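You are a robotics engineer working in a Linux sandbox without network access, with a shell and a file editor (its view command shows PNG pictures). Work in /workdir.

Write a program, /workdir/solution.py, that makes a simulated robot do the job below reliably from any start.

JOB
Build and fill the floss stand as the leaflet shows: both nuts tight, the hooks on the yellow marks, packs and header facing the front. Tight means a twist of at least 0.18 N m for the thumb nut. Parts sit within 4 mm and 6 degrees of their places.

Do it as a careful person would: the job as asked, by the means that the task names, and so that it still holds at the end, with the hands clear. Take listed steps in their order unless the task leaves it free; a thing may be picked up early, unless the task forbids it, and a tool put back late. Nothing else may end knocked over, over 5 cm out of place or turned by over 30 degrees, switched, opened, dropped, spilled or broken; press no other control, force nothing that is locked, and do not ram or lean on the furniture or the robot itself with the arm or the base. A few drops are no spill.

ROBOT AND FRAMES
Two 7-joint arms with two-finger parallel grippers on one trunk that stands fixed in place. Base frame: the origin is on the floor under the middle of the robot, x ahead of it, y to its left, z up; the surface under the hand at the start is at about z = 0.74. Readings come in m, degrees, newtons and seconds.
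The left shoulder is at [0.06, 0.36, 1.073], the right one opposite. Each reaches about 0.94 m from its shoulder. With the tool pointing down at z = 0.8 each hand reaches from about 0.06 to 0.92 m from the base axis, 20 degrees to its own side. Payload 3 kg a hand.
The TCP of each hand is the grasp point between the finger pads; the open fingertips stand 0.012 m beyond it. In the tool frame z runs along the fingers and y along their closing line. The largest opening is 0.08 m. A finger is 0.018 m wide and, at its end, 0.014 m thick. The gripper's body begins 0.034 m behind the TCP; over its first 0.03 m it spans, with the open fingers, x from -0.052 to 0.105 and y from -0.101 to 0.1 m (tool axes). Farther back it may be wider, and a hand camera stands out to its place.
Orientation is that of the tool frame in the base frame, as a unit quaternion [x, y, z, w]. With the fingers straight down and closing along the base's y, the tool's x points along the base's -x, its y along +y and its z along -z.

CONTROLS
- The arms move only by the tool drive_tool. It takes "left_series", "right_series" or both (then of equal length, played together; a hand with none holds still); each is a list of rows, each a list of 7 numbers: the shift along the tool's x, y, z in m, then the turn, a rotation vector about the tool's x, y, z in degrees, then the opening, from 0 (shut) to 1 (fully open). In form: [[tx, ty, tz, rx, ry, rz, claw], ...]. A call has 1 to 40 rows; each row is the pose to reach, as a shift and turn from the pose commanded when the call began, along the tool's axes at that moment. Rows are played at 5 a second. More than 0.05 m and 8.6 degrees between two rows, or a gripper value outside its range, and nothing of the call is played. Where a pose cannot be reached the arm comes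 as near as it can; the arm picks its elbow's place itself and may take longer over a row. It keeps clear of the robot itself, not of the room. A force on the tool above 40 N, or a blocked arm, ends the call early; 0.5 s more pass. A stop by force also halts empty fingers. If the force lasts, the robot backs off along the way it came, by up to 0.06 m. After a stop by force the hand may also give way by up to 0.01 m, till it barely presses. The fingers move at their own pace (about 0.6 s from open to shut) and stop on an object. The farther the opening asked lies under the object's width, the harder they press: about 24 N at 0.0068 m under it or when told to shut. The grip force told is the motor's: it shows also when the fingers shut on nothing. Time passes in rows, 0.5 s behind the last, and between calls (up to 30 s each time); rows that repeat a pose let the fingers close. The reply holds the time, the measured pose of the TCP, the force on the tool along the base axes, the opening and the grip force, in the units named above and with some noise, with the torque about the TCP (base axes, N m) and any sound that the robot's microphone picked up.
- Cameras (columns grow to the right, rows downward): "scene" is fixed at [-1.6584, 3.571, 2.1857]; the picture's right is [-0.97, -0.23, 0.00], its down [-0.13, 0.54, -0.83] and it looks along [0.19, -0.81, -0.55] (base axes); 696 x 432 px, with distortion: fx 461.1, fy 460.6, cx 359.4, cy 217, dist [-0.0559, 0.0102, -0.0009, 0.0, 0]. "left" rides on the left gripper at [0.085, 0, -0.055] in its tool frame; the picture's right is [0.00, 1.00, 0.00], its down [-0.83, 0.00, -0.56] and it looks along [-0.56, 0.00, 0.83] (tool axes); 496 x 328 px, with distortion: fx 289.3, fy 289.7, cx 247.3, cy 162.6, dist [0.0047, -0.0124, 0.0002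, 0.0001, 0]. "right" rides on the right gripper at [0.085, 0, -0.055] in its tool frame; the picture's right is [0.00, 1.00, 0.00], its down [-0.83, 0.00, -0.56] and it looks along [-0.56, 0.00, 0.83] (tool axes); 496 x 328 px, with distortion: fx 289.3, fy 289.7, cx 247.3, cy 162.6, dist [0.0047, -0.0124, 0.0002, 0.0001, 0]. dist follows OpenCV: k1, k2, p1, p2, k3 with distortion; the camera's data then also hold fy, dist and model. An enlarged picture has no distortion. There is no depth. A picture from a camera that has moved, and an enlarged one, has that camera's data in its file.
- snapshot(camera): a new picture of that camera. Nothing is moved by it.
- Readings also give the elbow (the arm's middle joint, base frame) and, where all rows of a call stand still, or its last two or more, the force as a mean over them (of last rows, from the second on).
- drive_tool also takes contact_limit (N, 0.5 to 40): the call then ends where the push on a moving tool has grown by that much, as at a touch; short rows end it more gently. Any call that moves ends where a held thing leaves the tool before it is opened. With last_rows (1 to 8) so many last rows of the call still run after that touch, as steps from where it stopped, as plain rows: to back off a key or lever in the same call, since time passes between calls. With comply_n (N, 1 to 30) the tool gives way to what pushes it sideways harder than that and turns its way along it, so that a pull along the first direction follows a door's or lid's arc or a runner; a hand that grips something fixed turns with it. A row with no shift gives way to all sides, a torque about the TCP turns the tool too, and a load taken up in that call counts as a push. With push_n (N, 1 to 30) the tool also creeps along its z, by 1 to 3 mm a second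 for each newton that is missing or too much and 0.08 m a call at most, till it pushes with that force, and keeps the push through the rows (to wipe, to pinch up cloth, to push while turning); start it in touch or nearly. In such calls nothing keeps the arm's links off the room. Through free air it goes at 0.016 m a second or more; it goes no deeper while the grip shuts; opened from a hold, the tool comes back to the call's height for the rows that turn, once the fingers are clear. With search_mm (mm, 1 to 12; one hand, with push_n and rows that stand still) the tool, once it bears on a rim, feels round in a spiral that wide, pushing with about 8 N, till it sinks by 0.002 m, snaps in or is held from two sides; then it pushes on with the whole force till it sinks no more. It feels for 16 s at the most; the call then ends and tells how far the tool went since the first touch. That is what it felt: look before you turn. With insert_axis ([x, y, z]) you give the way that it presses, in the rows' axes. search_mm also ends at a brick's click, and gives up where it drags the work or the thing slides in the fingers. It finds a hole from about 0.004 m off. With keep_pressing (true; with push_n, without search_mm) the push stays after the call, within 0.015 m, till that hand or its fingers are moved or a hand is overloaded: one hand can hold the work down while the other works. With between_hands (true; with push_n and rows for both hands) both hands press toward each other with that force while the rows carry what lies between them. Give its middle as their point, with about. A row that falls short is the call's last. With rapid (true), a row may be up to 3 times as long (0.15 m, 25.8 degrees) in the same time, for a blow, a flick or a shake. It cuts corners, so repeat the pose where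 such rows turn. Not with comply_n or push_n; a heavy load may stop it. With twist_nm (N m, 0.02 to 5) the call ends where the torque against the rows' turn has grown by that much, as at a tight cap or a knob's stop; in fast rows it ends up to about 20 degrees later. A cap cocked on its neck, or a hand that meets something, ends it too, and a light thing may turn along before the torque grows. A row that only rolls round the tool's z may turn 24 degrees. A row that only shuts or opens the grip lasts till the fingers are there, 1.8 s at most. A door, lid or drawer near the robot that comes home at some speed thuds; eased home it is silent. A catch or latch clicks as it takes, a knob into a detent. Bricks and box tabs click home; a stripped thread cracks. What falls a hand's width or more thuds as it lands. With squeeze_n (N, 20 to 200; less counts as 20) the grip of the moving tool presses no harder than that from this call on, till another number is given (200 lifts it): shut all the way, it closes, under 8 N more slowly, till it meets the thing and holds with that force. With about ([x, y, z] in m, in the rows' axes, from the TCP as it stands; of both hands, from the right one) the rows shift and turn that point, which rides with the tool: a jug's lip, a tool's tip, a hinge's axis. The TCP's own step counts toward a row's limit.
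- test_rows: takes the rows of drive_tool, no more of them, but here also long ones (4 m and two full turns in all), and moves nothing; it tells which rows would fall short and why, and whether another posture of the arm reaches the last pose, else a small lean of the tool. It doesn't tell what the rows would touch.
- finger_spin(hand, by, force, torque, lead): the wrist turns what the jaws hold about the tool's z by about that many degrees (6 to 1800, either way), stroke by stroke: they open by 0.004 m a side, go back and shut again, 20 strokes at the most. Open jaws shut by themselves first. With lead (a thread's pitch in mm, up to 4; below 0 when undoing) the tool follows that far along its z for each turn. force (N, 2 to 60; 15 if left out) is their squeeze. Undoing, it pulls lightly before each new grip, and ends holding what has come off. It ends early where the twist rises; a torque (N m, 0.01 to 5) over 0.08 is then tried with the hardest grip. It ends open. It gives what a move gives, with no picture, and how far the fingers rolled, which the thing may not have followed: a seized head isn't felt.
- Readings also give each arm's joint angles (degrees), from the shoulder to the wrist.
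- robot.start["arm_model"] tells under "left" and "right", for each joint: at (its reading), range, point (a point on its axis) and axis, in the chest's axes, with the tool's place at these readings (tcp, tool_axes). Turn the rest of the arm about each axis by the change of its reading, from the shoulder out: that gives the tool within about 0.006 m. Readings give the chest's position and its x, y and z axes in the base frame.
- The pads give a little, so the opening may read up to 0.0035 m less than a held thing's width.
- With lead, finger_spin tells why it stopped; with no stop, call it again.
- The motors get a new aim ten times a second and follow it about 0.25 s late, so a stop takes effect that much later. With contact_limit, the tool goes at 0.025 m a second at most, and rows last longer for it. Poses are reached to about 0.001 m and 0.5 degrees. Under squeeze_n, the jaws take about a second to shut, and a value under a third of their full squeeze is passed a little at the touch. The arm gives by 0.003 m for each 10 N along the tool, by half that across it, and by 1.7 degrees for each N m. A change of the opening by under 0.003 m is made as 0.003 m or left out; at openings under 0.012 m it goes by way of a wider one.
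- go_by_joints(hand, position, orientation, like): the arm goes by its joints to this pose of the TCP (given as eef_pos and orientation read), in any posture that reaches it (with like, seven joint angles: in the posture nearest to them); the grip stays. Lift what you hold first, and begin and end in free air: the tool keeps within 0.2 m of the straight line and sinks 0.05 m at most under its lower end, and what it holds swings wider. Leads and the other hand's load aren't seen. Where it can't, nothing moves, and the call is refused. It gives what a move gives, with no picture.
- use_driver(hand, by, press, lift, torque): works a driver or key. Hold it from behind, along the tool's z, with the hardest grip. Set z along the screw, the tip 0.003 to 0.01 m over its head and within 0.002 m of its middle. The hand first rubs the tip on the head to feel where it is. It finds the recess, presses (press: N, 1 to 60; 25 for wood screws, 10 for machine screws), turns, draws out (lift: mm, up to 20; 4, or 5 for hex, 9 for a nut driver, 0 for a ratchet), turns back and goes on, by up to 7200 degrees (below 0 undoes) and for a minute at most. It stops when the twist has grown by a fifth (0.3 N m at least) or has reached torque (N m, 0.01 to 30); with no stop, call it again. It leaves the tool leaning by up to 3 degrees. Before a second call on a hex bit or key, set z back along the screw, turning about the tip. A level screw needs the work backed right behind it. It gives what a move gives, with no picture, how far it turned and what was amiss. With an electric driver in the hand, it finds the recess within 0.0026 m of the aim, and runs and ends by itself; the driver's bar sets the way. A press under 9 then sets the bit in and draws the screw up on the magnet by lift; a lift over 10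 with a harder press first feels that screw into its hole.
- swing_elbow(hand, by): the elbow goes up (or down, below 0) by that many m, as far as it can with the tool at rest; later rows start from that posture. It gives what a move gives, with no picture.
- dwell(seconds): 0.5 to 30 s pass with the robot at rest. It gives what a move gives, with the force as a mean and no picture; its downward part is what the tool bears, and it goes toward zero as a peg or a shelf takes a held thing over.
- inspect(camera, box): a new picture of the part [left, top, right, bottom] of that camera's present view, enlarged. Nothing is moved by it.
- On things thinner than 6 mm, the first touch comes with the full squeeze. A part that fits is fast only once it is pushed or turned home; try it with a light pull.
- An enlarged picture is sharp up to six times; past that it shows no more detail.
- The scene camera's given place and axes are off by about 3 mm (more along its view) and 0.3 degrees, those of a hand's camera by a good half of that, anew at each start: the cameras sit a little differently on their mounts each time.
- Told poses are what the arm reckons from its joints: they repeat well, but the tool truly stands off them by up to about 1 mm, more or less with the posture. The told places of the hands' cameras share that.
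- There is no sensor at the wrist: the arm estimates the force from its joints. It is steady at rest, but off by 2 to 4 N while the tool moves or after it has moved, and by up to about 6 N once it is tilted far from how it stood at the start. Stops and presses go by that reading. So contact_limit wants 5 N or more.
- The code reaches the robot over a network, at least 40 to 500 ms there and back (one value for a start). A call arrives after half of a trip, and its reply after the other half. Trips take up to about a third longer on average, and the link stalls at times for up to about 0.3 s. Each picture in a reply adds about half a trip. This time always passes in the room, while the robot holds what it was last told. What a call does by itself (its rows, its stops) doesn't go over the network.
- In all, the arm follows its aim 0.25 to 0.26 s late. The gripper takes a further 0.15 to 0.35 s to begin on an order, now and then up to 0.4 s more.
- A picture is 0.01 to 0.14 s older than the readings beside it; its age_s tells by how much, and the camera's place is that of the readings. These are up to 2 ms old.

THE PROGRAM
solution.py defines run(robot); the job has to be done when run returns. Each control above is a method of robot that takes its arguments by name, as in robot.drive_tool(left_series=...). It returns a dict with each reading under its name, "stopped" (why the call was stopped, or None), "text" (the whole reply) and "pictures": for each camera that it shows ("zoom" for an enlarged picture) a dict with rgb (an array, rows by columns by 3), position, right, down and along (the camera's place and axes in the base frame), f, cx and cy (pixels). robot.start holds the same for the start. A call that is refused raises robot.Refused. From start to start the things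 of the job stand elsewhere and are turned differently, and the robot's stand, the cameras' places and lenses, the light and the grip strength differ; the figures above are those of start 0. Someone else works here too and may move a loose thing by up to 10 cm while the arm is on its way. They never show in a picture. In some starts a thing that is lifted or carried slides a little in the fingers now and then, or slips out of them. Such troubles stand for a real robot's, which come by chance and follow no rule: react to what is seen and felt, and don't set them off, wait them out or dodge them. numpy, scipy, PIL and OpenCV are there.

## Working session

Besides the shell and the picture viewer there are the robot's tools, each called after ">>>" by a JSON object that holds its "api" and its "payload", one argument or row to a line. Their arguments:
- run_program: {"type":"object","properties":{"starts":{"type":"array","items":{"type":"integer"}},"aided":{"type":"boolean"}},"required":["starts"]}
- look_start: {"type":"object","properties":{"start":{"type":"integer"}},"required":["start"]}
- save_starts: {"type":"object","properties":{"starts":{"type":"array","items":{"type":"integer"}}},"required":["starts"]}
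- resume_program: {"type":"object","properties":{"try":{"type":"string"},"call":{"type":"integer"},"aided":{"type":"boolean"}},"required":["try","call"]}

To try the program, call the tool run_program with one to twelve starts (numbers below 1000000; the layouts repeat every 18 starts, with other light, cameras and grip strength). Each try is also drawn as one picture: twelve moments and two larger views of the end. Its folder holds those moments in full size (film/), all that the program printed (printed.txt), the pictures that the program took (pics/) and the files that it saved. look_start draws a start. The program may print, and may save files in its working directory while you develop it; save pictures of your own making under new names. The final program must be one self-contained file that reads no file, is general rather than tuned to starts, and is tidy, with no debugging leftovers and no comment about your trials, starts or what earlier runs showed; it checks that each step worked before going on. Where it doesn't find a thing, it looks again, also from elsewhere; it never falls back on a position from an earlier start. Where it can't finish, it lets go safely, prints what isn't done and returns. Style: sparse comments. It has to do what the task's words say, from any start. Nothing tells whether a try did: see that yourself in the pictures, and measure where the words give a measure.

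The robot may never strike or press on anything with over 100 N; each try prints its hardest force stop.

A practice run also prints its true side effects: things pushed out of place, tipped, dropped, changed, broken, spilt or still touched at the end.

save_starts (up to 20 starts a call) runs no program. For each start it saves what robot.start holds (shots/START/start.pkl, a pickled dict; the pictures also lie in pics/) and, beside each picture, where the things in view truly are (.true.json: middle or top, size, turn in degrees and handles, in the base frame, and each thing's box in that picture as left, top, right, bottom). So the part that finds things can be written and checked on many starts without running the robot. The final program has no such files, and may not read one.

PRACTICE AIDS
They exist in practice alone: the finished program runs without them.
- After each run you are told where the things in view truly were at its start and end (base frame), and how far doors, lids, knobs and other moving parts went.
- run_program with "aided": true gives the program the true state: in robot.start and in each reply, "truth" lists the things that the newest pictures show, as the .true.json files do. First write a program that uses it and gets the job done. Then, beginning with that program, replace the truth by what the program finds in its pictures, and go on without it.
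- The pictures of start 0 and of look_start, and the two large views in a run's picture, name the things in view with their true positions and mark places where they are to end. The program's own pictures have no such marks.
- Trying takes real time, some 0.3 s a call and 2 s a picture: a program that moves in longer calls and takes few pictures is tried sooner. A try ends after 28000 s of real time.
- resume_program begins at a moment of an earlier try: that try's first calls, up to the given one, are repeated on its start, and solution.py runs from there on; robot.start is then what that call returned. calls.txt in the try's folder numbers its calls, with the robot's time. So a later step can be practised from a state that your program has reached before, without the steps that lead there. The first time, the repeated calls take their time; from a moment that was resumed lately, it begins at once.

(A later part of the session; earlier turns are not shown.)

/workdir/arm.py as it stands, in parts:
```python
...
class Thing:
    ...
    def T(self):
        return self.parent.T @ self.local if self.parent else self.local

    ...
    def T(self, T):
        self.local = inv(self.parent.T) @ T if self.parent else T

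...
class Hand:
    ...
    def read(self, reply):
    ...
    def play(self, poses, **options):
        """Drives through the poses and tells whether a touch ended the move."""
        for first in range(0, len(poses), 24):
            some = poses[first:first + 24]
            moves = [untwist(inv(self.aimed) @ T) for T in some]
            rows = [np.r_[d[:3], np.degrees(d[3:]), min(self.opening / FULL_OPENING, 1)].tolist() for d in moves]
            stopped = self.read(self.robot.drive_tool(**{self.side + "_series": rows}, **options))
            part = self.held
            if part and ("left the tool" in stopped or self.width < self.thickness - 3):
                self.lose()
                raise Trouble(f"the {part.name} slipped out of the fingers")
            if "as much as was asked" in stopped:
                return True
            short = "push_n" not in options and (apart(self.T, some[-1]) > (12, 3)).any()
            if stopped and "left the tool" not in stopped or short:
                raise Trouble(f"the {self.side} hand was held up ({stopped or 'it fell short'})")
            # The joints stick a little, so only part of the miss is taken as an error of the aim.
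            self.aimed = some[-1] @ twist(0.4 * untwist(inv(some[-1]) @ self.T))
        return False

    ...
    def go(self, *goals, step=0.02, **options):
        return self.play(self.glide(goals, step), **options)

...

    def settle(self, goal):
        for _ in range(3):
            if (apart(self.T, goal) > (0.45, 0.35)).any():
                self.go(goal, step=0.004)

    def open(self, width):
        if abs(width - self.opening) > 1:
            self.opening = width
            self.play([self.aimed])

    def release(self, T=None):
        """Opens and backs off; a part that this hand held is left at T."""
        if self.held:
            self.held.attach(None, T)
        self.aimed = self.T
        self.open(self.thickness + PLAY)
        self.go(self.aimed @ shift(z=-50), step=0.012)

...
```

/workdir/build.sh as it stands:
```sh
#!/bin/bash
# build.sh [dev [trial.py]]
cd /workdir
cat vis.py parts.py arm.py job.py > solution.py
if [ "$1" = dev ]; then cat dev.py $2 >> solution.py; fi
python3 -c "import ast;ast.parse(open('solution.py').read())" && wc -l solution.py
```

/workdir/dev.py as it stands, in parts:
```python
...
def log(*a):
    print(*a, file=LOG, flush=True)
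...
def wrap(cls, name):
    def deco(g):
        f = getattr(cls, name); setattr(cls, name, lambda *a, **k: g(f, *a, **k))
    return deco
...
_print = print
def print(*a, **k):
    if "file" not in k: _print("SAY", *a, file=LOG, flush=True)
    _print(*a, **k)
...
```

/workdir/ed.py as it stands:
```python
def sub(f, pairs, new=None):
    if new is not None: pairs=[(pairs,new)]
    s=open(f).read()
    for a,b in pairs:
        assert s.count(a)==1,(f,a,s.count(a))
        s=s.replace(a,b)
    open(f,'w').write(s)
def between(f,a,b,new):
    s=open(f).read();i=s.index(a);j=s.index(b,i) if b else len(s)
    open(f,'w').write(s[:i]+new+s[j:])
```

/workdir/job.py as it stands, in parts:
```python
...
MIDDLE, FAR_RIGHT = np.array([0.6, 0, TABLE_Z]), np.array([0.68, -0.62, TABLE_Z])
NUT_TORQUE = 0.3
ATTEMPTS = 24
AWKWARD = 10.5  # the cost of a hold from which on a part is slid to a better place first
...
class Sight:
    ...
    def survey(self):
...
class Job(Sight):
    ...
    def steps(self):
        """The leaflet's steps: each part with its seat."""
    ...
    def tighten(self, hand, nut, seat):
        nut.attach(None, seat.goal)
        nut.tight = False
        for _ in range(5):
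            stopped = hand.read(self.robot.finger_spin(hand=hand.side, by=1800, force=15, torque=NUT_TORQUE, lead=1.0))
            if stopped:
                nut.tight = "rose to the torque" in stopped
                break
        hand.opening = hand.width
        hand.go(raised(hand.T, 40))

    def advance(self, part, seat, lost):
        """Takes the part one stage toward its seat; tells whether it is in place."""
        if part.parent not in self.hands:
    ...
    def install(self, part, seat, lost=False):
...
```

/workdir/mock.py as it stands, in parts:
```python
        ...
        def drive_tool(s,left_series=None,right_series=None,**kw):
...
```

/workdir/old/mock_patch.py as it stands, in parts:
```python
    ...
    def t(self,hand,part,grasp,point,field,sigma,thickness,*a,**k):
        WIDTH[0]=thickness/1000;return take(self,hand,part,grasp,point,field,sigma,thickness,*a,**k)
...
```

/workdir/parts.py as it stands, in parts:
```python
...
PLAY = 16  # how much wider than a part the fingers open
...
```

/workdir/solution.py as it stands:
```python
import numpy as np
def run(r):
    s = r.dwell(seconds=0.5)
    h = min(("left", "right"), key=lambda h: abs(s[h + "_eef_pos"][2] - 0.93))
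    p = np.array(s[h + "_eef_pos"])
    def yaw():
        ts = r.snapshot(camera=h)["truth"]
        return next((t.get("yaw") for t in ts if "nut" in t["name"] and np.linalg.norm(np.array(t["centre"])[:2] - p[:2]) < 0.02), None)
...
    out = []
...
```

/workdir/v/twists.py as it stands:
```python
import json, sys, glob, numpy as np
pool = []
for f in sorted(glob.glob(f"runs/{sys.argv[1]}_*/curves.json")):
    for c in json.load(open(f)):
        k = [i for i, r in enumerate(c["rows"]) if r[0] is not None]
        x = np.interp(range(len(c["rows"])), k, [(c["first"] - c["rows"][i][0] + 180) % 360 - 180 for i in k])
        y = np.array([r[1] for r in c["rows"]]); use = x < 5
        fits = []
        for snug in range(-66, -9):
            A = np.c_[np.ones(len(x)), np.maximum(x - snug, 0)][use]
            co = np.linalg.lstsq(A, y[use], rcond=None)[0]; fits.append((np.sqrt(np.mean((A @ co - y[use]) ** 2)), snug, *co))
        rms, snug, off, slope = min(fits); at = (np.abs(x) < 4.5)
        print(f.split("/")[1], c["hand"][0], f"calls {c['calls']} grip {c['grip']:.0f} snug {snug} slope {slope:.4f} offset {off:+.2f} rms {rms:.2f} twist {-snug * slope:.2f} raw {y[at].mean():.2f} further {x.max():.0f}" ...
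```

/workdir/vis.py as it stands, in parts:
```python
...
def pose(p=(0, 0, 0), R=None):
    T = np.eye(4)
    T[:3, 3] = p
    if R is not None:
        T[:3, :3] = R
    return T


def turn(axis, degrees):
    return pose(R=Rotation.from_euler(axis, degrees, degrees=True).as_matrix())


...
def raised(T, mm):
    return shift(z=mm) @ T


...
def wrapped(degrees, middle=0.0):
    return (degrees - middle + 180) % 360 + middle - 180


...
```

>>> {"api": "run_program", "payload": {
  "starts": [230,231,232,233,234,235,236,237,238,239,240,241],
  "aided": true
}}

```text
start 230: the program ran to its end; ended at 948 s after 293 calls; force stops 0; side effects: none; picture: runs/045_start230/film.png
truly, at the start (base frame, m): stand post middle [0.865, 0.169, 0.831], turned -87.0 degrees; stand post middle [0.868, 0.103, 0.831], turned -87.0 degrees; cross bar middle [0.575, 0.029, 0.759], turned -85.0 degrees; display hook middle [0.58, 0.348, 0.78], turned -75.0 degrees; display hook middle [0.596, 0.289, 0.78], turned -75.0 degrees; display hook middle [0.612, 0.229, 0.78], turned -75.0 degrees; mint floss pack middle [0.65, -0.349, 0.8], turned -115.0 degrees; waxed floss pack middle [0.615, -0.422, 0.8], turned -115.0 degrees; berry floss pack middle [0.684, -0.277, 0.8], turned -115.0 degrees; header card middle [0.848, -0.272, 0.784], turned -80.0 degrees; thumb nut middle [0.755, 0.359, 0.748], turned -118.0 degrees; thumb nut middle [0.838, 0.357, 0.748], turned -120.0 degrees; hook holder middle [0.622, 0.295, 0.76], turned -75.0 degrees; pack holder middle [0.657, -0.353, 0.75], turned -115.0 degrees; stand base middle [0.725, 0.0, 0.764], turned -90.0 degrees; post block middle [0.867, 0.136, 0.758], turned -87.0 degrees
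truly, at the end (base frame, m): stand post middle [0.765, 0.125, 0.833], turned 179.0 degrees; stand post middle [0.765, -0.125, 0.833], turned -92.0 degrees; cross bar middle [0.765, 0.0, 0.907], turned -90.0 degrees; display hook middle [0.612, 0.229, 0.78], turned -75.0 degrees; mint floss pack middle [0.65, -0.349, 0.8], turned -115.0 degrees; waxed floss pack middle [0.615, -0.422, 0.8], turned -115.0 degrees; berry floss pack middle [0.684, -0.277, 0.8], turned -115.0 degrees; header card middle [0.848, -0.272, 0.784], turned -80.0 degrees; thumb nut middle [0.765, 0.125, 0.916], turned -150.0 degrees; thumb nut middle [0.765, -0.125, 0.916], turned 74.0 degrees; stand base middle [0.725, 0.0, 0.764], turned -90.0 degrees; header holder middle [0.848, -0.272, 0.75], turned -80.0 degrees; pack holder middle [0.657, -0.353, 0.75], turned -115.0 degrees; post block middle [0.867, 0.136, 0.758], turned -87.0 degrees; leaflet middle [1.102, -0.088, 0.873], turned -108.0 degrees; hook holder middle [0.622, 0.295, 0.76], turned -75.0 degrees

start 231: the program ran to its end; ended at 755 s after 283 calls; force stops 0; side effects: none; picture: runs/045_start231/film.png
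truly, at the start (base frame, m): stand post middle [0.901, 0.199, 0.831], turned -103.0 degrees; stand post middle [0.886, 0.135, 0.831], turned -103.0 degrees; cross bar middle [0.604, -0.104, 0.759], turned -85.0 degrees; display hook middle [0.632, 0.381, 0.78], turned -64.0 degrees; display hook middle [0.659, 0.325, 0.78], turned -64.0 degrees; display hook middle [0.686, 0.269, 0.78], turned -64.0 degrees; mint floss pack middle [0.674, -0.304, 0.8], turned -85.0 degrees; waxed floss pack middle [0.682, -0.383, 0.8], turned -85.0 degrees; berry floss pack middle [0.667, -0.224, 0.8], turned -85.0 degrees; header card middle [0.861, -0.297, 0.784], turned -111.0 degrees; thumb nut middle [0.819, 0.287, 0.748], turned -109.0 degrees; thumb nut middle [0.818, 0.381, 0.748], turned -119.0 degrees; pack holder middle [0.682, -0.303, 0.75], turned -85.0 degrees; hook holder middle [0.683, 0.336, 0.76], turned -64.0 degrees; header holder middle [0.861, -0.297, 0.75], turned -111.0 degrees; stand base middle [0.725, 0.0, 0.764], turned -90.0 degrees
truly, at the end (base frame, m): stand post middle [0.765, 0.125, 0.833], turned 179.0 degrees; stand post middle [0.765, -0.125, 0.833], turned -91.0 degrees; cross bar middle [0.765, 0.0, 0.907], turned -90.0 degrees; display hook middle [0.686, 0.269, 0.78], turned -64.0 degrees; mint floss pack middle [0.674, -0.304, 0.8], turned -85.0 degrees; waxed floss pack middle [0.682, -0.383, 0.8], turned -85.0 degrees; berry floss pack middle [0.667, -0.224, 0.8], turned -85.0 degrees; header card middle [0.861, -0.297, 0.784], turned -111.0 degrees; thumb nut middle [0.765, -0.125, 0.916], turned 97.0 degrees; thumb nut middle [0.765, 0.125, 0.916], turned -180.0 degrees; stand base middle [0.725, 0.0, 0.764], turned -90.0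 degrees; pack holder middle [0.682, -0.303, 0.75], turned -85.0 degrees; header holder middle [0.861, -0.297, 0.75], turned -111.0 degrees; leaflet middle [1.067, -0.137, 0.873], turned -84.0 degrees; post block middle [0.894, 0.167, 0.758], turned -103.0 degrees; hook holder middle [0.683, 0.336, 0.76], turned -64.0 degrees

start 232: the program ran to its end; ended at 737 s after 286 calls; force stops 0; side effects: none; picture: runs/045_start232/film.png
truly, at the start (base frame, m): stand post middle [0.85, 0.251, 0.831], turned -95.0 degrees; stand post middle [0.844, 0.185, 0.831], turned -95.0 degrees; cross bar middle [0.621, 0.008, 0.759], turned -94.0 degrees; display hook middle [0.692, 0.345, 0.78], turned -107.0 degrees; display hook middle [0.674, 0.286, 0.78], turned -107.0 degrees; display hook middle [0.656, 0.226, 0.78], turned -107.0 degrees; mint floss pack middle [0.648, -0.299, 0.8], turned -105.0 degrees; waxed floss pack middle [0.628, -0.376, 0.8], turned -105.0 degrees; berry floss pack middle [0.668, -0.221, 0.8], turned -105.0 degrees; header card middle [0.84, -0.185, 0.784], turned -87.0 degrees; thumb nut middle [0.855, 0.361, 0.748], turned -64.0 degrees; thumb nut middle [0.787, 0.405, 0.748], turned -92.0 degrees; pack holder middle [0.656, -0.301, 0.75], turned -105.0 degrees; hook holder middle [0.699, 0.278, 0.76], turned -107.0 degrees; header holder middle [0.84, -0.185, 0.75], turned -87.0 degrees; stand base middle [0.725, 0.0, 0.764], turned -90.0 degrees
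truly, at the end (base frame, m): stand post middle [0.765, 0.125, 0.833], turned 179.0 degrees; stand post middle [0.765, -0.125, 0.833], turned -92.0 degrees; cross bar middle [0.765, 0.0, 0.907], turned -90.0 degrees; display hook middle [0.692, 0.345, 0.78], turned -107.0 degrees; display hook middle [0.674, 0.286, 0.78], turned -107.0 degrees; display hook middle [0.656, 0.226, 0.78], turned -107.0 degrees; mint floss pack middle [0.648, -0.299, 0.8], turned -105.0 degrees; waxed floss pack middle [0.628, -0.376, 0.8], turned -105.0 degrees; berry floss pack middle [0.668, -0.221, 0.8], turned -105.0 degrees; header card middle [0.84, -0.185, 0.784], turned -87.0 degrees; thumb nut middle [0.765, -0.125, 0.916], turned 117.0 degrees; thumb nut middle [0.765, 0.125, 0.916], turned 178.0 degrees; header holder middle [0.84, -0.185, 0.75], turned -87.0 degrees; stand base middle [0.725, 0.0, 0.764], turned -90.0 degrees; pack holder middle [0.656, -0.301, 0.75], turned -105.0 degrees; hook holder middle [0.699, 0.278, 0.76], turned -107.0 degrees

start 233: the program ran to its end; ended at 733 s after 284 calls; force stops 0; side effects: none; picture: runs/045_start233/film.png
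truly, at the start (base frame, m): stand post middle [0.845, 0.167, 0.831], turned -62.0 degrees; stand post middle [0.876, 0.108, 0.831], turned -62.0 degrees; cross bar middle [0.617, -0.03, 0.759], turned -94.0 degrees; display hook middle [0.619, 0.327, 0.78], turned -79.0 degrees; display hook middle [0.631, 0.266, 0.78], turned -79.0 degrees; display hook middle [0.643, 0.205, 0.78], turned -79.0 degrees; mint floss pack middle [0.631, -0.329, 0.8], turned -106.0 degrees; waxed floss pack middle [0.608, -0.406, 0.8], turned -106.0 degrees; berry floss pack middle [0.653, -0.252, 0.8], turned -106.0 degrees; header card middle [0.838, -0.348, 0.784], turned -108.0 degrees; thumb nut middle [0.803, 0.421, 0.748], turned -68.0 degrees; thumb nut middle [0.858, 0.35, 0.748], turned -104.0 degrees; pack holder middle [0.638, -0.331, 0.75], turned -106.0 degrees; hook holder middle [0.657, 0.271, 0.76], turned -79.0 degrees; stand base middle [0.725, 0.0, 0.764], turned -90.0 degrees; header holder middle [0.838, -0.348, 0.75], turned -108.0 degrees
truly, at the end (base frame, m): stand post middle [0.765, 0.125, 0.833], turned -91.0 degrees; stand post middle [0.765, -0.125, 0.833], turned -92.0 degrees; cross bar middle [0.765, 0.0, 0.907], turned -90.0 degrees; display hook middle [0.643, 0.205, 0.78], turned -79.0 degrees; mint floss pack middle [0.631, -0.329, 0.8], turned -106.0 degrees; waxed floss pack middle [0.608, -0.406, 0.8], turned -106.0 degrees; berry floss pack middle [0.653, -0.252, 0.8], turned -106.0 degrees; header card middle [0.838, -0.348, 0.784], turned -108.0 degrees; thumb nut middle [0.765, 0.125, 0.916], turned -94.0 degrees; thumb nut middle [0.765, -0.125, 0.916], turned 104.0 degrees; stand base middle [0.725, 0.0, 0.764], turned -90.0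 degrees; header holder middle [0.838, -0.348, 0.75], turned -108.0 degrees; pack holder middle [0.638, -0.331, 0.75], turned -106.0 degrees; post block middle [0.861, 0.137, 0.758], turned -62.0 degrees; hook holder middle [0.657, 0.271, 0.76], turned -79.0 degrees; leaflet middle [1.086, 0.116, 0.873], turned -106.0 degrees

start 234: the program ran to its end; ended at 797 s after 286 calls; force stops 0; side effects: none; picture: runs/045_start234/film.png
truly, at the start (base frame, m): stand post middle [0.855, 0.17, 0.831], turned -97.0 degrees; stand post middle [0.846, 0.105, 0.831], turned -97.0 degrees; cross bar middle [0.562, -0.005, 0.759], turned -89.0 degrees; display hook middle [0.642, 0.352, 0.78], turned -114.0 degrees; display hook middle [0.616, 0.296, 0.78], turned -114.0 degrees; display hook middle [0.59, 0.239, 0.78], turned -114.0 degrees; mint floss pack middle [0.65, -0.321, 0.8], turned -121.0 degrees; waxed floss pack middle [0.609, -0.39, 0.8], turned -121.0 degrees; berry floss pack middle [0.691, -0.252, 0.8], turned -121.0 degrees; header card middle [0.84, -0.264, 0.784], turned -90.0 degrees; thumb nut middle [0.752, 0.23, 0.748], turned -121.0 degrees; thumb nut middle [0.832, 0.354, 0.748], turned -110.0 degrees; pack holder middle [0.657, -0.325, 0.75], turned -121.0 degrees; hook holder middle [0.64, 0.285, 0.76], turned -114.0 degrees; stand base middle [0.725, 0.0, 0.764], turned -90.0 degrees; header holder middle [0.84, -0.264, 0.75], turned -90.0 degrees
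truly, at the end (base frame, m): stand post middle [0.765, 0.125, 0.833], turned 179.0 degrees; stand post middle [0.765, -0.125, 0.833], turned -92.0 degrees; cross bar middle [0.765, 0.0, 0.907], turned -90.0 degrees; display hook middle [0.642, 0.352, 0.78], turned -114.0 degrees; display hook middle [0.616, 0.296, 0.78], turned -114.0 degrees; display hook middle [0.59, 0.239, 0.78], turned -114.0 degrees; mint floss pack middle [0.65, -0.321, 0.8], turned -121.0 degrees; waxed floss pack middle [0.609, -0.39, 0.8], turned -121.0 degrees; berry floss pack middle [0.691, -0.252, 0.8], turned -121.0 degrees; header card middle [0.84, -0.264, 0.784], turned -90.0 degrees; thumb nut middle [0.765, 0.125, 0.916], turned -152.0 degrees; thumb nut middle [0.765, -0.125, 0.916], turned 66.0 degrees; stand base middle [0.725, 0.0, 0.764], turned -90.0 degrees; header holder middle [0.84, -0.264, 0.75], turned -90.0 degrees; pack holder middle [0.657, -0.325, 0.75], turned -121.0 degrees; post block middle [0.851, 0.137, 0.758], turned -97.0 degrees

start 235: the program ran to its end; ended at 734 s after 283 calls; force stops 0; side effects: none; picture: runs/045_start235/film.png
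truly, at the start (base frame, m): stand post middle [0.833, 0.29, 0.831], turned -78.0 degrees; stand post middle [0.847, 0.225, 0.831], turned -78.0 degrees; cross bar middle [0.582, -0.051, 0.759], turned -88.0 degrees; display hook middle [0.648, 0.394, 0.78], turned -88.0 degrees; display hook middle [0.65, 0.332, 0.78], turned -88.0 degrees; display hook middle [0.653, 0.27, 0.78], turned -88.0 degrees; mint floss pack middle [0.724, -0.321, 0.8], turned -87.0 degrees; waxed floss pack middle [0.729, -0.401, 0.8], turned -87.0 degrees; berry floss pack middle [0.72, -0.241, 0.8], turned -87.0 degrees; header card middle [0.867, -0.192, 0.784], turned -83.0 degrees; thumb nut middle [0.938, 0.316, 0.748], turned -64.0 degrees; thumb nut middle [0.823, 0.41, 0.748], turned -91.0 degrees; hook holder middle [0.677, 0.333, 0.76], turned -88.0 degrees; pack holder middle [0.732, -0.321, 0.75], turned -87.0 degrees; stand base middle [0.725, 0.0, 0.764], turned -90.0 degrees; post block middle [0.84, 0.257, 0.758], turned -78.0 degrees
truly, at the end (base frame, m): stand post middle [0.765, 0.125, 0.833], turned -91.0 degrees; stand post middle [0.765, -0.126, 0.833], turned -91.0 degrees; cross bar middle [0.765, 0.0, 0.907], turned -90.0 degrees; display hook middle [0.653, 0.27, 0.78], turned -88.0 degrees; mint floss pack middle [0.724, -0.321, 0.8], turned -87.0 degrees; waxed floss pack middle [0.729, -0.401, 0.8], turned -87.0 degrees; berry floss pack middle [0.72, -0.241, 0.8], turned -87.0 degrees; header card middle [0.867, -0.192, 0.784], turned -83.0 degrees; thumb nut middle [0.765, -0.126, 0.916], turned -52.0 degrees; thumb nut middle [0.765, 0.125, 0.916], turned -152.0 degrees; header holder middle [0.867, -0.192, 0.75], turned -83.0 degrees; stand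 base middle [0.725, 0.0, 0.764], turned -90.0 degrees; pack holder middle [0.732, -0.321, 0.75], turned -87.0 degrees; leaflet middle [1.068, -0.102, 0.873], turned -95.0 degrees; hook holder middle [0.677, 0.333, 0.76], turned -88.0 degrees; post block middle [0.84, 0.257, 0.758], turned -78.0 degrees

start 236: the program ran to its end; ended at 776 s after 307 calls; force stops 0; side effects: none; picture: runs/045_start236/film.png
truly, at the start (base frame, m): stand post middle [0.855, 0.286, 0.831], turned -63.0 degrees; stand post middle [0.885, 0.227, 0.831], turned -63.0 degrees; cross bar middle [0.609, 0.0, 0.759], turned -81.0 degrees; display hook middle [0.693, 0.372, 0.78], turned -117.0 degrees; display hook middle [0.665, 0.317, 0.78], turned -117.0 degrees; display hook middle [0.637, 0.262, 0.78], turned -117.0 degrees; mint floss pack middle [0.612, -0.302, 0.8], turned -88.0 degrees; waxed floss pack middle [0.615, -0.382, 0.8], turned -88.0 degrees; berry floss pack middle [0.61, -0.222, 0.8], turned -88.0 degrees; header card middle [0.832, -0.325, 0.784], turned -92.0 degrees; thumb nut middle [0.914, 0.387, 0.748], turned -116.0 degrees; thumb nut middle [0.849, 0.405, 0.748], turned -90.0 degrees; hook holder middle [0.688, 0.305, 0.76], turned -117.0 degrees; pack holder middle [0.62, -0.302, 0.75], turned -88.0 degrees; post block middle [0.87, 0.257, 0.758], turned -63.0 degrees; stand base middle [0.725, 0.0, 0.764], turned -90.0 degrees
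truly, at the end (base frame, m): stand post middle [0.765, 0.125, 0.834], turned -91.0 degrees; stand post middle [0.765, -0.125, 0.834], turned -91.0 degrees; cross bar middle [0.765, 0.0, 0.907], turned -90.0 degrees; display hook middle [0.665, 0.317, 0.78], turned -117.0 degrees; berry floss pack middle [0.61, -0.222, 0.8], turned -88.0 degrees; header card middle [0.832, -0.325, 0.784], turned -92.0 degrees; thumb nut middle [0.765, -0.125, 0.916], turned 161.0 degrees; thumb nut middle [0.765, 0.125, 0.916], turned -118.0 degrees; stand base middle [0.725, 0.0, 0.764], turned -90.0 degrees; header holder middle [0.832, -0.325, 0.75], turned -92.0 degrees; pack holder middle [0.62, -0.302, 0.75], turned -88.0 degrees; leaflet middle [1.104, 0.011, 0.873], turned -101.0 degrees; hook holder middle [0.688, 0.305, 0.76], turned -117.0 degrees; post block middle [0.87, 0.257, 0.758], turned -63.0 degrees

start 237: the program ran to its end; ended at 840 s after 308 calls; force stops 0; side effects: none; picture: runs/045_start237/film.png
truly, at the start (base frame, m): stand post middle [0.817, 0.288, 0.831], turned -88.0 degrees; stand post middle [0.82, 0.222, 0.831], turned -88.0 degrees; cross bar middle [0.623, 0.021, 0.759], turned -86.0 degrees; display hook middle [0.677, 0.345, 0.78], turned -96.0 degrees; display hook middle [0.67, 0.283, 0.78], turned -96.0 degrees; display hook middle [0.663, 0.222, 0.78], turned -96.0 degrees; mint floss pack middle [0.648, -0.319, 0.8], turned -93.0 degrees; waxed floss pack middle [0.644, -0.399, 0.8], turned -93.0 degrees; berry floss pack middle [0.651, -0.239, 0.8], turned -93.0 degrees; header card middle [0.793, -0.331, 0.784], turned -99.0 degrees; thumb nut middle [0.918, 0.376, 0.748], turned -82.0 degrees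; thumb nut middle [0.845, 0.403, 0.748], turned -53.0 degrees; pack holder middle [0.656, -0.32, 0.75], turned -93.0 degrees; hook holder middle [0.696, 0.28, 0.76], turned -96.0 degrees; stand base middle [0.725, 0.0, 0.764], turned -90.0 degrees; header holder middle [0.793, -0.331, 0.75], turned -99.0 degrees
truly, at the end (base frame, m): stand post middle [0.766, 0.123, 0.833], turned -90.0 degrees; stand post middle [0.765, -0.127, 0.833], turned -92.0 degrees; cross bar middle [0.765, -0.002, 0.907], turned -90.0 degrees; display hook middle [0.677, 0.345, 0.78], turned -96.0 degrees; display hook middle [0.67, 0.283, 0.78], turned -96.0 degrees; display hook middle [0.663, 0.222, 0.78], turned -96.0 degrees; mint floss pack middle [0.648, -0.319, 0.8], turned -93.0 degrees; waxed floss pack middle [0.644, -0.399, 0.8], turned -93.0 degrees; berry floss pack middle [0.651, -0.239, 0.8], turned -93.0 degrees; header card middle [0.793, -0.331, 0.784], turned -99.0 degrees; thumb nut middle [0.765, -0.127, 0.916], turned 127.0 degrees; thumb nut middle [0.766, 0.123, 0.916], turned -123.0 degrees; stand base middle [0.725, -0.001, 0.764], turned -90.0 degrees; header holder middle [0.793, -0.331, 0.75], turned -99.0 degrees; pack holder middle [0.656, -0.32, 0.75], turned -93.0 degrees; hook holder middle [0.696, 0.28, 0.76], turned -96.0 degrees

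start 238: the program ran to its end; ended at 1246 s after 433 calls; force stops 0; side effects: none; picture: runs/045_start238/film.png
truly, at the start (base frame, m): stand post middle [0.835, 0.269, 0.831], turned -112.0 degrees; stand post middle [0.811, 0.208, 0.831], turned -112.0 degrees; cross bar middle [0.59, -0.084, 0.759], turned -86.0 degrees; display hook middle [0.668, 0.359, 0.78], turned -85.0 degrees; display hook middle [0.673, 0.297, 0.78], turned -85.0 degrees; display hook middle [0.678, 0.235, 0.78], turned -85.0 degrees; mint floss pack middle [0.722, -0.303, 0.8], turned -92.0 degrees; waxed floss pack middle [0.719, -0.383, 0.8], turned -92.0 degrees; berry floss pack middle [0.724, -0.223, 0.8], turned -92.0 degrees; header card middle [0.87, -0.277, 0.784], turned -108.0 degrees; thumb nut middle [0.759, 0.431, 0.748], turned -120.0 degrees; thumb nut middle [0.822, 0.35, 0.748], turned -105.0 degrees; hook holder middle [0.699, 0.299, 0.76], turned -85.0 degrees; pack holder middle [0.73, -0.303, 0.75], turned -92.0 degrees; stand base middle [0.725, 0.0, 0.764], turned -90.0 degrees; post block middle [0.823, 0.238, 0.758], turned -112.0 degrees
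truly, at the end (base frame, m): stand post middle [0.765, 0.124, 0.833], turned 180.0 degrees; stand post middle [0.765, -0.125, 0.833], turned -91.0 degrees; cross bar middle [0.765, 0.0, 0.907], turned -90.0 degrees; display hook middle [0.673, 0.297, 0.78], turned -85.0 degrees; display hook middle [0.678, 0.235, 0.78], turned -85.0 degrees; mint floss pack middle [0.722, -0.303, 0.8], turned -92.0 degrees; waxed floss pack middle [0.719, -0.383, 0.8], turned -92.0 degrees; berry floss pack middle [0.724, -0.223, 0.8], turned -92.0 degrees; header card middle [0.87, -0.277, 0.784], turned -108.0 degrees; thumb nut middle [0.765, 0.124, 0.916], turned 150.0 degrees; thumb nut middle [0.765, -0.125, 0.916], turned 147.0 degrees; stand base middle [0.725, 0.0, 0.764], turned -90.0 degrees; pack holder middle [0.73, -0.303, 0.75], turned -92.0 degrees; header holder middle [0.87, -0.277, 0.75], turned -108.0 degrees; leaflet middle [1.032, 0.063, 0.873], turned -89.0 degrees; hook holder middle [0.699, 0.299, 0.76], turned -85.0 degrees

start 239: the program ran to its end; ended at 832 s after 286 calls; force stops 0; side effects: none; picture: runs/045_start239/film.png
truly, at the start (base frame, m): stand post middle [0.837, 0.286, 0.831], turned -101.0 degrees; stand post middle [0.824, 0.221, 0.831], turned -101.0 degrees; cross bar middle [0.612, 0.065, 0.759], turned -95.0 degrees; display hook middle [0.69, 0.332, 0.78], turned -82.0 degrees; display hook middle [0.698, 0.27, 0.78], turned -82.0 degrees; display hook middle [0.706, 0.209, 0.78], turned -82.0 degrees; mint floss pack middle [0.719, -0.348, 0.8], turned -102.0 degrees; waxed floss pack middle [0.702, -0.426, 0.8], turned -102.0 degrees; berry floss pack middle [0.736, -0.27, 0.8], turned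 -102.0 degrees; header card middle [0.901, -0.251, 0.784], turned -95.0 degrees; thumb nut middle [0.739, 0.417, 0.748], turned -91.0 degrees; thumb nut middle [0.843, 0.38, 0.748], turned -119.0 degrees; pack holder middle [0.727, -0.35, 0.75], turned -102.0 degrees; hook holder middle [0.724, 0.274, 0.76], turned -82.0 degrees
truly, at the end (base frame, m): stand post middle [0.765, 0.125, 0.834], turned -179.0 degrees; stand post middle [0.765, -0.125, 0.834], turned -91.0 degrees; cross bar middle [0.764, 0.0, 0.907], turned -90.0 degrees; display hook middle [0.69, 0.332, 0.78], turned -82.0 degrees; display hook middle [0.698, 0.27, 0.78], turned -82.0 degrees; display hook middle [0.706, 0.209, 0.78], turned -82.0 degrees; mint floss pack middle [0.719, -0.348, 0.8], turned -102.0 degrees; waxed floss pack middle [0.702, -0.426, 0.8], turned -102.0 degrees; berry floss pack middle [0.736, -0.27, 0.8], turned -102.0 degrees; header card middle [0.901, -0.251, 0.784], turned -95.0 degrees; thumb nut middle [0.764, 0.125, 0.916], turned -118.0 degrees; thumb nut middle [0.764, -0.125, 0.916], turned 58.0 degrees; stand base middle [0.725, 0.0, 0.764], turned -90.0 degrees; header holder middle [0.901, -0.251, 0.75], turned -95.0 degrees; pack holder middle [0.727, -0.35, 0.75], turned -102.0 degrees; hook holder middle [0.724, 0.274, 0.76], turned -82.0 degrees

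start 240: the program ran to its end; ended at 774 s after 288 calls; force stops 0; side effects: none; picture: runs/045_start240/film.png
truly, at the start (base frame, m): stand post middle [0.919, 0.235, 0.831], turned -113.0 degrees; stand post middle [0.893, 0.174, 0.831], turned -113.0 degrees; cross bar middle [0.588, -0.016, 0.759], turned -78.0 degrees; display hook middle [0.599, 0.351, 0.78], turned -75.0 degrees; display hook middle [0.615, 0.291, 0.78], turned -75.0 degrees; display hook middle [0.631, 0.231, 0.78], turned -75.0 degrees; mint floss pack middle [0.622, -0.332, 0.8], turned -110.0 degrees; waxed floss pack middle [0.594, -0.407, 0.8], turned -110.0 degrees; berry floss pack middle [0.65, -0.257, 0.8], turned -110.0 degrees; header card middle [0.797, -0.32, 0.784], turned -81.0 degrees; thumb nut middle [0.762, 0.43, 0.748], turned -114.0 degrees; thumb nut middle [0.748, 0.325, 0.748], turned -62.0 degrees; pack holder middle [0.63, -0.335, 0.75], turned -110.0 degrees; hook holder middle [0.641, 0.298, 0.76], turned -75.0 degrees; stand base middle [0.725, 0.0, 0.764], turned -90.0 degrees; header holder middle [0.797, -0.32, 0.75], turned -81.0 degrees
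truly, at the end (base frame, m): stand post middle [0.765, 0.125, 0.833], turned 179.0 degrees; stand post middle [0.765, -0.125, 0.833], turned -91.0 degrees; cross bar middle [0.765, 0.0, 0.907], turned -90.0 degrees; display hook middle [0.615, 0.291, 0.78], turned -75.0 degrees; display hook middle [0.631, 0.231, 0.78], turned -75.0 degrees; mint floss pack middle [0.622, -0.332, 0.8], turned -110.0 degrees; waxed floss pack middle [0.594, -0.407, 0.8], turned -110.0 degrees; berry floss pack middle [0.65, -0.257, 0.8], turned -110.0 degrees; header card middle [0.797, -0.32, 0.784], turned -81.0 degrees; thumb nut middle [0.765, -0.125, 0.916], turned 120.0 degrees; thumb nut middle [0.765, 0.125, 0.916], turned 14.0 degrees; stand base middle [0.725, 0.0, 0.764], turned -90.0 degrees; header holder middle [0.797, -0.32, 0.75], turned -81.0 degrees; leaflet middle [1.062, -0.115, 0.873], turned -100.0 degrees; pack holder middle [0.63, -0.335, 0.75], turned -110.0 degrees; hook holder middle [0.641, 0.298, 0.76], turned -75.0 degrees

start 241: the program ran to its end; ended at 834 s after 297 calls; force stops 0; side effects: none; picture: runs/045_start241/film.png
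truly, at the start (base frame, m): stand post middle [0.812, 0.291, 0.831], turned -54.0 degrees; stand post middle [0.851, 0.237, 0.831], turned -54.0 degrees; cross bar middle [0.61, -0.05, 0.759], turned -91.0 degrees; display hook middle [0.592, 0.35, 0.78], turned -92.0 degrees; display hook middle [0.589, 0.288, 0.78], turned -92.0 degrees; display hook middle [0.587, 0.226, 0.78], turned -92.0 degrees; mint floss pack middle [0.63, -0.338, 0.8], turned -80.0 degrees; waxed floss pack middle [0.644, -0.417, 0.8], turned -80.0 degrees; berry floss pack middle [0.617, -0.259, 0.8], turned -80.0 degrees; header card middle [0.777, -0.302, 0.784], turned -86.0 degrees; thumb nut middle [0.848, 0.422, 0.748], turned -87.0 degrees; thumb nut middle [0.731, 0.4, 0.748], turned -96.0 degrees; hook holder middle [0.616, 0.287, 0.76], turned -92.0 degrees; pack holder middle [0.638, -0.337, 0.75], turned -80.0 degrees; stand base middle [0.725, 0.0, 0.764], turned -90.0 degrees; post block middle [0.832, 0.264, 0.758], turned -54.0 degrees
truly, at the end (base frame, m): stand post middle [0.765, 0.125, 0.833], turned -89.0 degrees; stand post middle [0.765, -0.125, 0.833], turned -90.0 degrees; cross bar middle [0.765, 0.0, 0.907], turned -90.0 degrees; display hook middle [0.592, 0.35, 0.78], turned -92.0 degrees; display hook middle [0.589, 0.288, 0.78], turned -92.0 degrees; display hook middle [0.587, 0.226, 0.78], turned -92.0 degrees; mint floss pack middle [0.63, -0.338, 0.8], turned -80.0 degrees; waxed floss pack middle [0.644, -0.417, 0.8], turned -80.0 degrees; berry floss pack middle [0.617, -0.259, 0.8], turned -80.0 degrees; header card middle [0.777, -0.302, 0.784], turned -86.0 degrees; thumb nut middle [0.765, -0.125, 0.916], turned 95.0 degrees; thumb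 nut middle [0.765, 0.125, 0.916], turned -155.0 degrees; stand base middle [0.725, 0.0, 0.764], turned -90.0 degrees; header holder middle [0.777, -0.302, 0.75], turned -86.0 degrees; pack holder middle [0.638, -0.337, 0.75], turned -80.0 degrees; hook holder middle [0.616, 0.287, 0.76], turned -92.0 degrees
```

```bash
cd /workdir && ./build.sh && md5sum solution.py && python3 v/twists.py 045; grep -l CRASH runs/045_*/log.txt
```

```text
1752 solution.py
00085474052c96b85c08865b7ef0e3df  solution.py
045_start230 l calls 5 grip 27 snug -27 slope 0.0085 offset +0.03 rms 0.05 twist 0.23 raw 0.22 further 11 
045_start230 r calls 3 grip 27 snug -26 slope 0.0144 offset +0.11 rms 0.09 twist 0.37 raw 0.51 further 9 
045_start231 l calls 3 grip 32 snug -28 slope 0.0085 offset -0.01 rms 0.06 twist 0.24 raw 0.21 further 9 
045_start231 r calls 3 grip 32 snug -29 slope 0.0096 offset +0.05 rms 0.04 twist 0.28 raw 0.34 further 10 
045_start232 l calls 3 grip 27 snug -20 slope 0.0123 offset +0.24 rms 0.05 twist 0.25 raw 0.49 further 9 
045_start232 r calls 3 grip 27 snug -30 slope 0.0070 offset +0.03 rms 0.06 twist 0.21 raw 0.24 further 11 
045_start233 l calls 3 grip 28 snug -10 slope 0.0147 offset +0.16 rms 0.07 twist 0.15 raw 0.31 further 8 
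045_start233 r calls 3 grip 28 snug -28 slope 0.0096 offset +0.01 rms 0.04 twist 0.27 raw 0.27 further 12 
045_start234 l calls 3 grip 44 snug -24 slope 0.0148 offset +0.10 rms 0.06 twist 0.35 raw 0.42 further 12 
045_start234 r calls 3 grip 44 snug -25 slope 0.0109 offset +0.05 rms 0.10 twist 0.27 raw 0.24 further 14 
045_start235 l calls 3 grip 21 snug -28 slope 0.0091 offset +0.11 rms 0.06 twist 0.25 raw 0.36 further 9 
045_start235 r calls 3 grip 21 snug -17 slope 0.0107 offset +0.19 rms 0.08 twist 0.18 raw 0.39 further 5 
045_start236 l calls 3 grip 25 snug -25 slope 0.0087 offset +0.04 rms 0.06 twist 0.22 raw 0.28 further 9 
045_start236 r calls 3 grip 25 snug -26 slope 0.0073 offset -0.01 rms 0.06 twist 0.19 raw 0.13 further 10 
045_start237 l calls 3 grip 37 snug -41 slope 0.0037 offset +0.11 rms 0.10 twist 0.15 raw nan further 14 
045_start237 r calls 3 grip 37 snug -27 slope 0.0097 offset +0.04 rms 0.03 twist 0.26 raw 0.28 further 10 
045_start238 l calls 3 grip 20 snug -66 slope 0.0000 offset +0.00 rms nan twist 0.00 raw nan further 12 
045_start238 r calls 3 grip 21 snug -28 slope 0.0057 offset -0.02 rms 0.07 twist 0.16 raw 0.11 further -1 
045_start239 l calls 3 grip 32 snug -30 slope 0.0038 offset -0.01 rms 0.08 twist 0.11 raw 0.10 further 9 
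045_start239 r calls 3 grip 33 snug -59 slope 0.0069 offset -0.10 rms 0.10 twist 0.40 raw 0.36 further 8 
045_start240 l calls 3 grip 38 snug -33 slope 0.0078 offset +0.16 rms 0.06 twist 0.26 raw 0.36 further -3 
045_start240 r calls 3 grip 38 snug -34 slope 0.0066 offset +0.04 rms 0.03 twist 0.23 raw 0.27 further 12 
045_start241 l calls 3 grip 24 snug -39 slope 0.0037 offset +0.02 rms 0.07 twist 0.15 raw nan further 25 
045_start241 r calls 3 grip 24 snug -47 slope 0.0050 offset -0.02 rms 0.04 twist 0.24 raw 0.24 further 8 /workdir/v/twists.py:13: RuntimeWarning: Mean of empty slice.
  print(f.split("/")[1], c["hand"][0], f"calls {c['calls']} grip {c['grip']:.0f} snug {snug} slope {slope:.4f} offset {off:+.2f} rms {rms:.2f} twist {-snug * slope:.2f} raw {y[at].mean():.2f} further {x.max():.0f}", "CRACK" if any(r[2] for r in c["rows"]) else "")
numpy/_core/_methods.py:144: RuntimeWarning: invalid value encountered in scalar divide
  ret = ret.dtype.type(ret / rcount)
numpy/_core/fromnumeric.py:3860: RuntimeWarning: Mean of empty slice.
  return _methods._mean(a, axis=axis, dtype=dtype,
```

```bash
cd /workdir && md5sum solution.py && cat > v/probe.py <<'EOF'
import numpy as np
def run(r):
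    s = r.dwell(seconds=0.5)
    h = min(("left", "right"), key=lambda h: abs(s[h + "_eef_pos"][2] - 0.93))
    p = np.array(s[h + "_eef_pos"])
    def yaw():
        ts = r.snapshot(camera=h)["truth"]
        return next((t.get("yaw") for t in ts if "nut" in t["name"] and np.linalg.norm(np.array(t["centre"])[:2] - p[:2]) < 0.02), None)
    def drive(rows, **k): return r.drive_tool(**{h + "_series": rows}, **k)
    first = yaw(); j7 = s[h + "_joint angles"][6]
    a = drive([[0] * 7] * 8)
    print(h, "j7", j7, "grip", a[h + "_finger_force"], "rest", a[h + "_ft_torque"][2])
    out = []
    for k in range(20):
        a = drive([[0, 0, 0, 0, 0, 5 * f, 0] for f in (0.33, 0.67, 1)])
        out.append(f"{(first - yaw() + 180) % 360 - 180:.0f}:{a[h + '_ft_torque'][2]:.2f}" + ("CRACK" if "crack" in a["text"] else ""))
    print(*out, "j7", a[h + "_joint angles"][6])
    a = drive([[0, 0, 0, 0, 0, -2 * k, 0] for k in range(1, 11)], twist_nm=0.2)
    print(a["stopped"])
EOF
cp v/probe.py solution.py
```

```text
00085474052c96b85c08865b7ef0e3df  solution.py
```

>>> {"api": "resume_program", "payload": {
  "try": "040_start234",
  "call": 138,
  "aided": true
}}

```text
start 234: the program ran to its end; ended at 449 s after 44 calls; force stops 0; side effects: hs nut0 is still touched; picture: runs/046_start234/film.png
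truly, at the start (base frame, m): stand post middle [0.855, 0.17, 0.831], turned -97.0 degrees; stand post middle [0.846, 0.105, 0.831], turned -97.0 degrees; cross bar middle [0.562, -0.005, 0.759], turned -89.0 degrees; display hook middle [0.642, 0.352, 0.78], turned -114.0 degrees; display hook middle [0.616, 0.296, 0.78], turned -114.0 degrees; display hook middle [0.59, 0.239, 0.78], turned -114.0 degrees; mint floss pack middle [0.65, -0.321, 0.8], turned -121.0 degrees; waxed floss pack middle [0.609, -0.39, 0.8], turned -121.0 degrees; berry floss pack middle [0.691, -0.252, 0.8], turned -121.0 degrees; header card middle [0.84, -0.264, 0.784], turned -90.0 degrees; thumb nut middle [0.752, 0.23, 0.748], turned -121.0 degrees; thumb nut middle [0.832, 0.354, 0.748], turned -110.0 degrees; pack holder middle [0.657, -0.325, 0.75], turned -121.0 degrees; hook holder middle [0.64, 0.285, 0.76], turned -114.0 degrees; stand base middle [0.725, 0.0, 0.764], turned -90.0 degrees; header holder middle [0.84, -0.264, 0.75], turned -90.0 degrees
truly, at the end (base frame, m): stand post middle [0.765, 0.125, 0.833], turned 179.0 degrees; stand post middle [0.764, -0.125, 0.834], turned -90.0 degrees; cross bar middle [0.764, 0.0, 0.907], turned -90.0 degrees; display hook middle [0.642, 0.352, 0.78], turned -114.0 degrees; display hook middle [0.616, 0.296, 0.78], turned -114.0 degrees; display hook middle [0.59, 0.239, 0.78], turned -114.0 degrees; mint floss pack middle [0.65, -0.321, 0.8], turned -121.0 degrees; waxed floss pack middle [0.609, -0.39, 0.8], turned -121.0 degrees; berry floss pack middle [0.691, -0.252, 0.8], turned -121.0 degrees; header card middle [0.84, -0.264, 0.784], turned -90.0 degrees; thumb nut middle [0.765, 0.125, 0.916], turned -179.0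 degrees; thumb nut middle [0.832, 0.354, 0.748], turned -110.0 degrees; post block middle [0.85, 0.137, 0.758], turned -97.0 degrees; stand base middle [0.725, 0.0, 0.764], turned -90.0 degrees; hook holder middle [0.64, 0.285, 0.76], turned -114.0 degrees; leaflet middle [1.038, 0.078, 0.873], turned -84.0 degrees
left j7 -46.1 grip 44.2 rest 0.09
4:0.58 9:0.48 14:0.59 19:0.65 23:0.68 28:0.76 31:0.77 32:0.57 32:0.57 33:0.47 33:0.42 33:0.58 34:0.74 34:0.69 35:0.55 36:0.56 36:0.36 36:0.21 36:0.48 37:0.73 j7 -138.3
stopped in row 3 (left hand): the torque grew by the amount asked; the commanded pose is now the measured one
```

>>> {"api": "resume_program", "payload": {
  "try": "040_start238",
  "call": 214,
  "aided": true
}}

```text
start 238: the program ran to its end; ended at 641 s after 44 calls; force stops 0; side effects: hs nut0 is still touched; picture: runs/047_start238/film.png
truly, at the start (base frame, m): stand post middle [0.835, 0.269, 0.831], turned -112.0 degrees; stand post middle [0.811, 0.208, 0.831], turned -112.0 degrees; cross bar middle [0.59, -0.084, 0.759], turned -86.0 degrees; display hook middle [0.668, 0.359, 0.78], turned -85.0 degrees; display hook middle [0.673, 0.297, 0.78], turned -85.0 degrees; display hook middle [0.678, 0.235, 0.78], turned -85.0 degrees; mint floss pack middle [0.722, -0.303, 0.8], turned -92.0 degrees; waxed floss pack middle [0.719, -0.383, 0.8], turned -92.0 degrees; berry floss pack middle [0.724, -0.223, 0.8], turned -92.0 degrees; header card middle [0.87, -0.277, 0.784], turned -108.0 degrees; thumb nut middle [0.759, 0.431, 0.748], turned -120.0 degrees; thumb nut middle [0.822, 0.35, 0.748], turned -105.0 degrees; hook holder middle [0.699, 0.299, 0.76], turned -85.0 degrees; pack holder middle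 [0.73, -0.303, 0.75], turned -92.0 degrees; stand base middle [0.725, 0.0, 0.764], turned -90.0 degrees; post block middle [0.823, 0.238, 0.758], turned -112.0 degrees
truly, at the end (base frame, m): stand post middle [0.765, 0.125, 0.834], turned 179.0 degrees; stand post middle [0.765, -0.125, 0.834], turned -90.0 degrees; cross bar middle [0.765, 0.0, 0.907], turned -90.0 degrees; display hook middle [0.668, 0.359, 0.78], turned -85.0 degrees; display hook middle [0.673, 0.297, 0.78], turned -85.0 degrees; display hook middle [0.678, 0.235, 0.78], turned -85.0 degrees; mint floss pack middle [0.722, -0.303, 0.8], turned -92.0 degrees; waxed floss pack middle [0.719, -0.383, 0.8], turned -92.0 degrees; berry floss pack middle [0.724, -0.223, 0.8], turned -92.0 degrees; header card middle [0.87, -0.277, 0.784], turned -108.0 degrees; thumb nut middle [0.764, 0.125, 0.916], turned 154.0 degrees; post block middle [0.823, 0.238, 0.758], turned -112.0 degrees; stand base middle [0.725, 0.0, 0.764], turned -90.0 degrees; hook holder middle [0.699, 0.299, 0.76], turned -85.0 degrees; leaflet middle [1.032, 0.063, 0.873], turned -89.0 degrees; pack holder middle [0.73, -0.303, 0.75], turned -92.0 degrees
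left j7 39.6 grip 21.4 rest -0.08
2:0.35 2:0.25 2:0.30 2:0.15 2:0.12 2:0.07 2:0.36 3:0.23 3:0.16 3:0.13 3:0.03 3:0.01 3:0.33 3:0.24 3:0.20 4:0.22 4:0.15 4:0.08 4:0.26 4:0.27 j7 -53.2
stopped in row 4 (left hand): the torque grew by the amount asked; the commanded pose is now the measured one
```

```bash
cd /workdir && ./build.sh && md5sum solution.py
```

```text
1752 solution.py
00085474052c96b85c08865b7ef0e3df  solution.py
```

```bash
cd /workdir && cat > v/e3.py <<'EOF'
from ed import *
sub("arm.py", """            if "as much as was asked" in stopped:
""", """            if "as much as was asked" in stopped or "the amount asked" in stopped:
""")
sub("arm.py", """    def settle(self, goal):
""", """    def wring(self, axis, torque):
        \"\"\"Grips hard and turns slowly about the upright axis, till the twist has grown by torque or the fingers slip.\"\"\"
        back = min(0, self.sign * (self.joints[6] + 45) + 100)
        self.go(pose(np.r_[axis[:2], self.T[2, 3]], self.T[:3, :3]) @ turn("z", back))
        self.open(0)
        self.play([self.aimed @ turn("z", roll) for roll in range(2, 37, 2)], twist_nm=torque)

    def settle(self, goal):
""")
sub("job.py", "NUT_TORQUE = 0.3\n", "SNUG_TORQUE, FIRM_TORQUE = 0.25, 0.5  # N m as read at the wrist, with room for that reading's error\n")
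sub("job.py", """        nut.tight = False
        for _ in range(5):
""", """        nut.tight, axis = False, hand.T[:3, 3]
        for _ in range(5):
""")
sub("job.py", "torque=NUT_TORQUE", "torque=SNUG_TORQUE")
sub("job.py", """        hand.opening = hand.width
        hand.go(raised(hand.T, 40))
""", """        hand.opening = hand.width
        if nut.tight:
            hand.wring(axis, FIRM_TORQUE)
        hand.release()
""")
EOF
PYTHONPATH=. python3 v/e3.py && ./build.sh && export OMP_NUM_THREADS=1 && { (python3 mock.py 0 11 | cut -c1-200) & python3 mock.py 1 10 | cut -c1-200; wait; }
cat > v/twist_trial.py <<'EOF'
@wrap(Hand, "wring")
def _(f, self, axis, torque):
    r, h = self.robot.r, self.side
    def yaw():
        ts = r.snapshot(camera=h)["truth"]
        return next(t["yaw"] for t in ts if "nut" in t["name"] and np.linalg.norm(np.array(t["centre"])[:2] - axis[:2]) < 0.02)
    def drive(rows, **k): return r.drive_tool(**{h + "_series": rows}, **k)
    y0 = yaw(); f(self, axis, torque); y1 = yaw()
    wide = (self.thickness + PLAY) / 80
    drive([[0] * 6 + [wide]]); drive([[0, 0, 0, 0, 0, -6 * k, wide] for k in range(1, 6)])
    a = drive([[0] * 7] * 6); rest = a[h + "_ft_torque"][2]; y2 = yaw()
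    b = drive([[0, 0, 0, 0, 0, k, 0] for k in range(1, 31)], twist_nm=0.25); y3 = yaw()
    log(f"TWIST {h} grip {a[h + '_finger_force']:.0f} last turn {wrapped(y0 - y1):.0f} deg; test at .25: {'held' if b['stopped'] else 'no stop'}, read {b[h + '_ft_torque'][2] - rest:.2f}, nut moved {wrapped(y2 - y3):.0f}, past its end {wrapped(y1 - y3):.0f}")
    self.read(b)
def trial(robot):
    job = Job(robot); job.survey()
    for part, seat in job.steps()[:5]: job.install(part, seat)
print = lambda *a, **k: _print(*a, **k) if "file" in k else log("SAY", *a)
EOF
./build.sh dev v/twist_trial.py
```

```text
1761 solution.py
0 249 80 34s | po:l3 | po:l1 | ba:l2 | nu:l1 | nu:l1 lay nu:r1 | ho:r3 | ho:l3 | ho:l3 | pa:r1 | pa:r1 | pa:r1 | he:r2 OK
11 258 82 43s | po:l3 | po:l1 | ba:r1 | nu:l2 lay nu:l1 | nu:l3 lay nu:r1 | ho:l3 | ho:l3 | ho:l3 | pa:l0 | pa:r1 | pa:r1 | he:r1 OK
1 248 80 37s | po:l3 | po:l0 | ba:l1 | nu:l1 | nu:l8 lay nu:r1 | ho:l3 | ho:l3 | ho:l3 | pa:r0 | pa:r0 | pa:r0 | he:r5/6 OK
10 246 80 42s | po:l3 | po:l1 | ba:l1 | nu:l1 | nu:l2 lay nu:r1 | ho:l3 | ho:l3 | ho:l3 | pa:r1 | pa:r0 | pa:r0 | he:r7/11 OK
1899 solution.py
```

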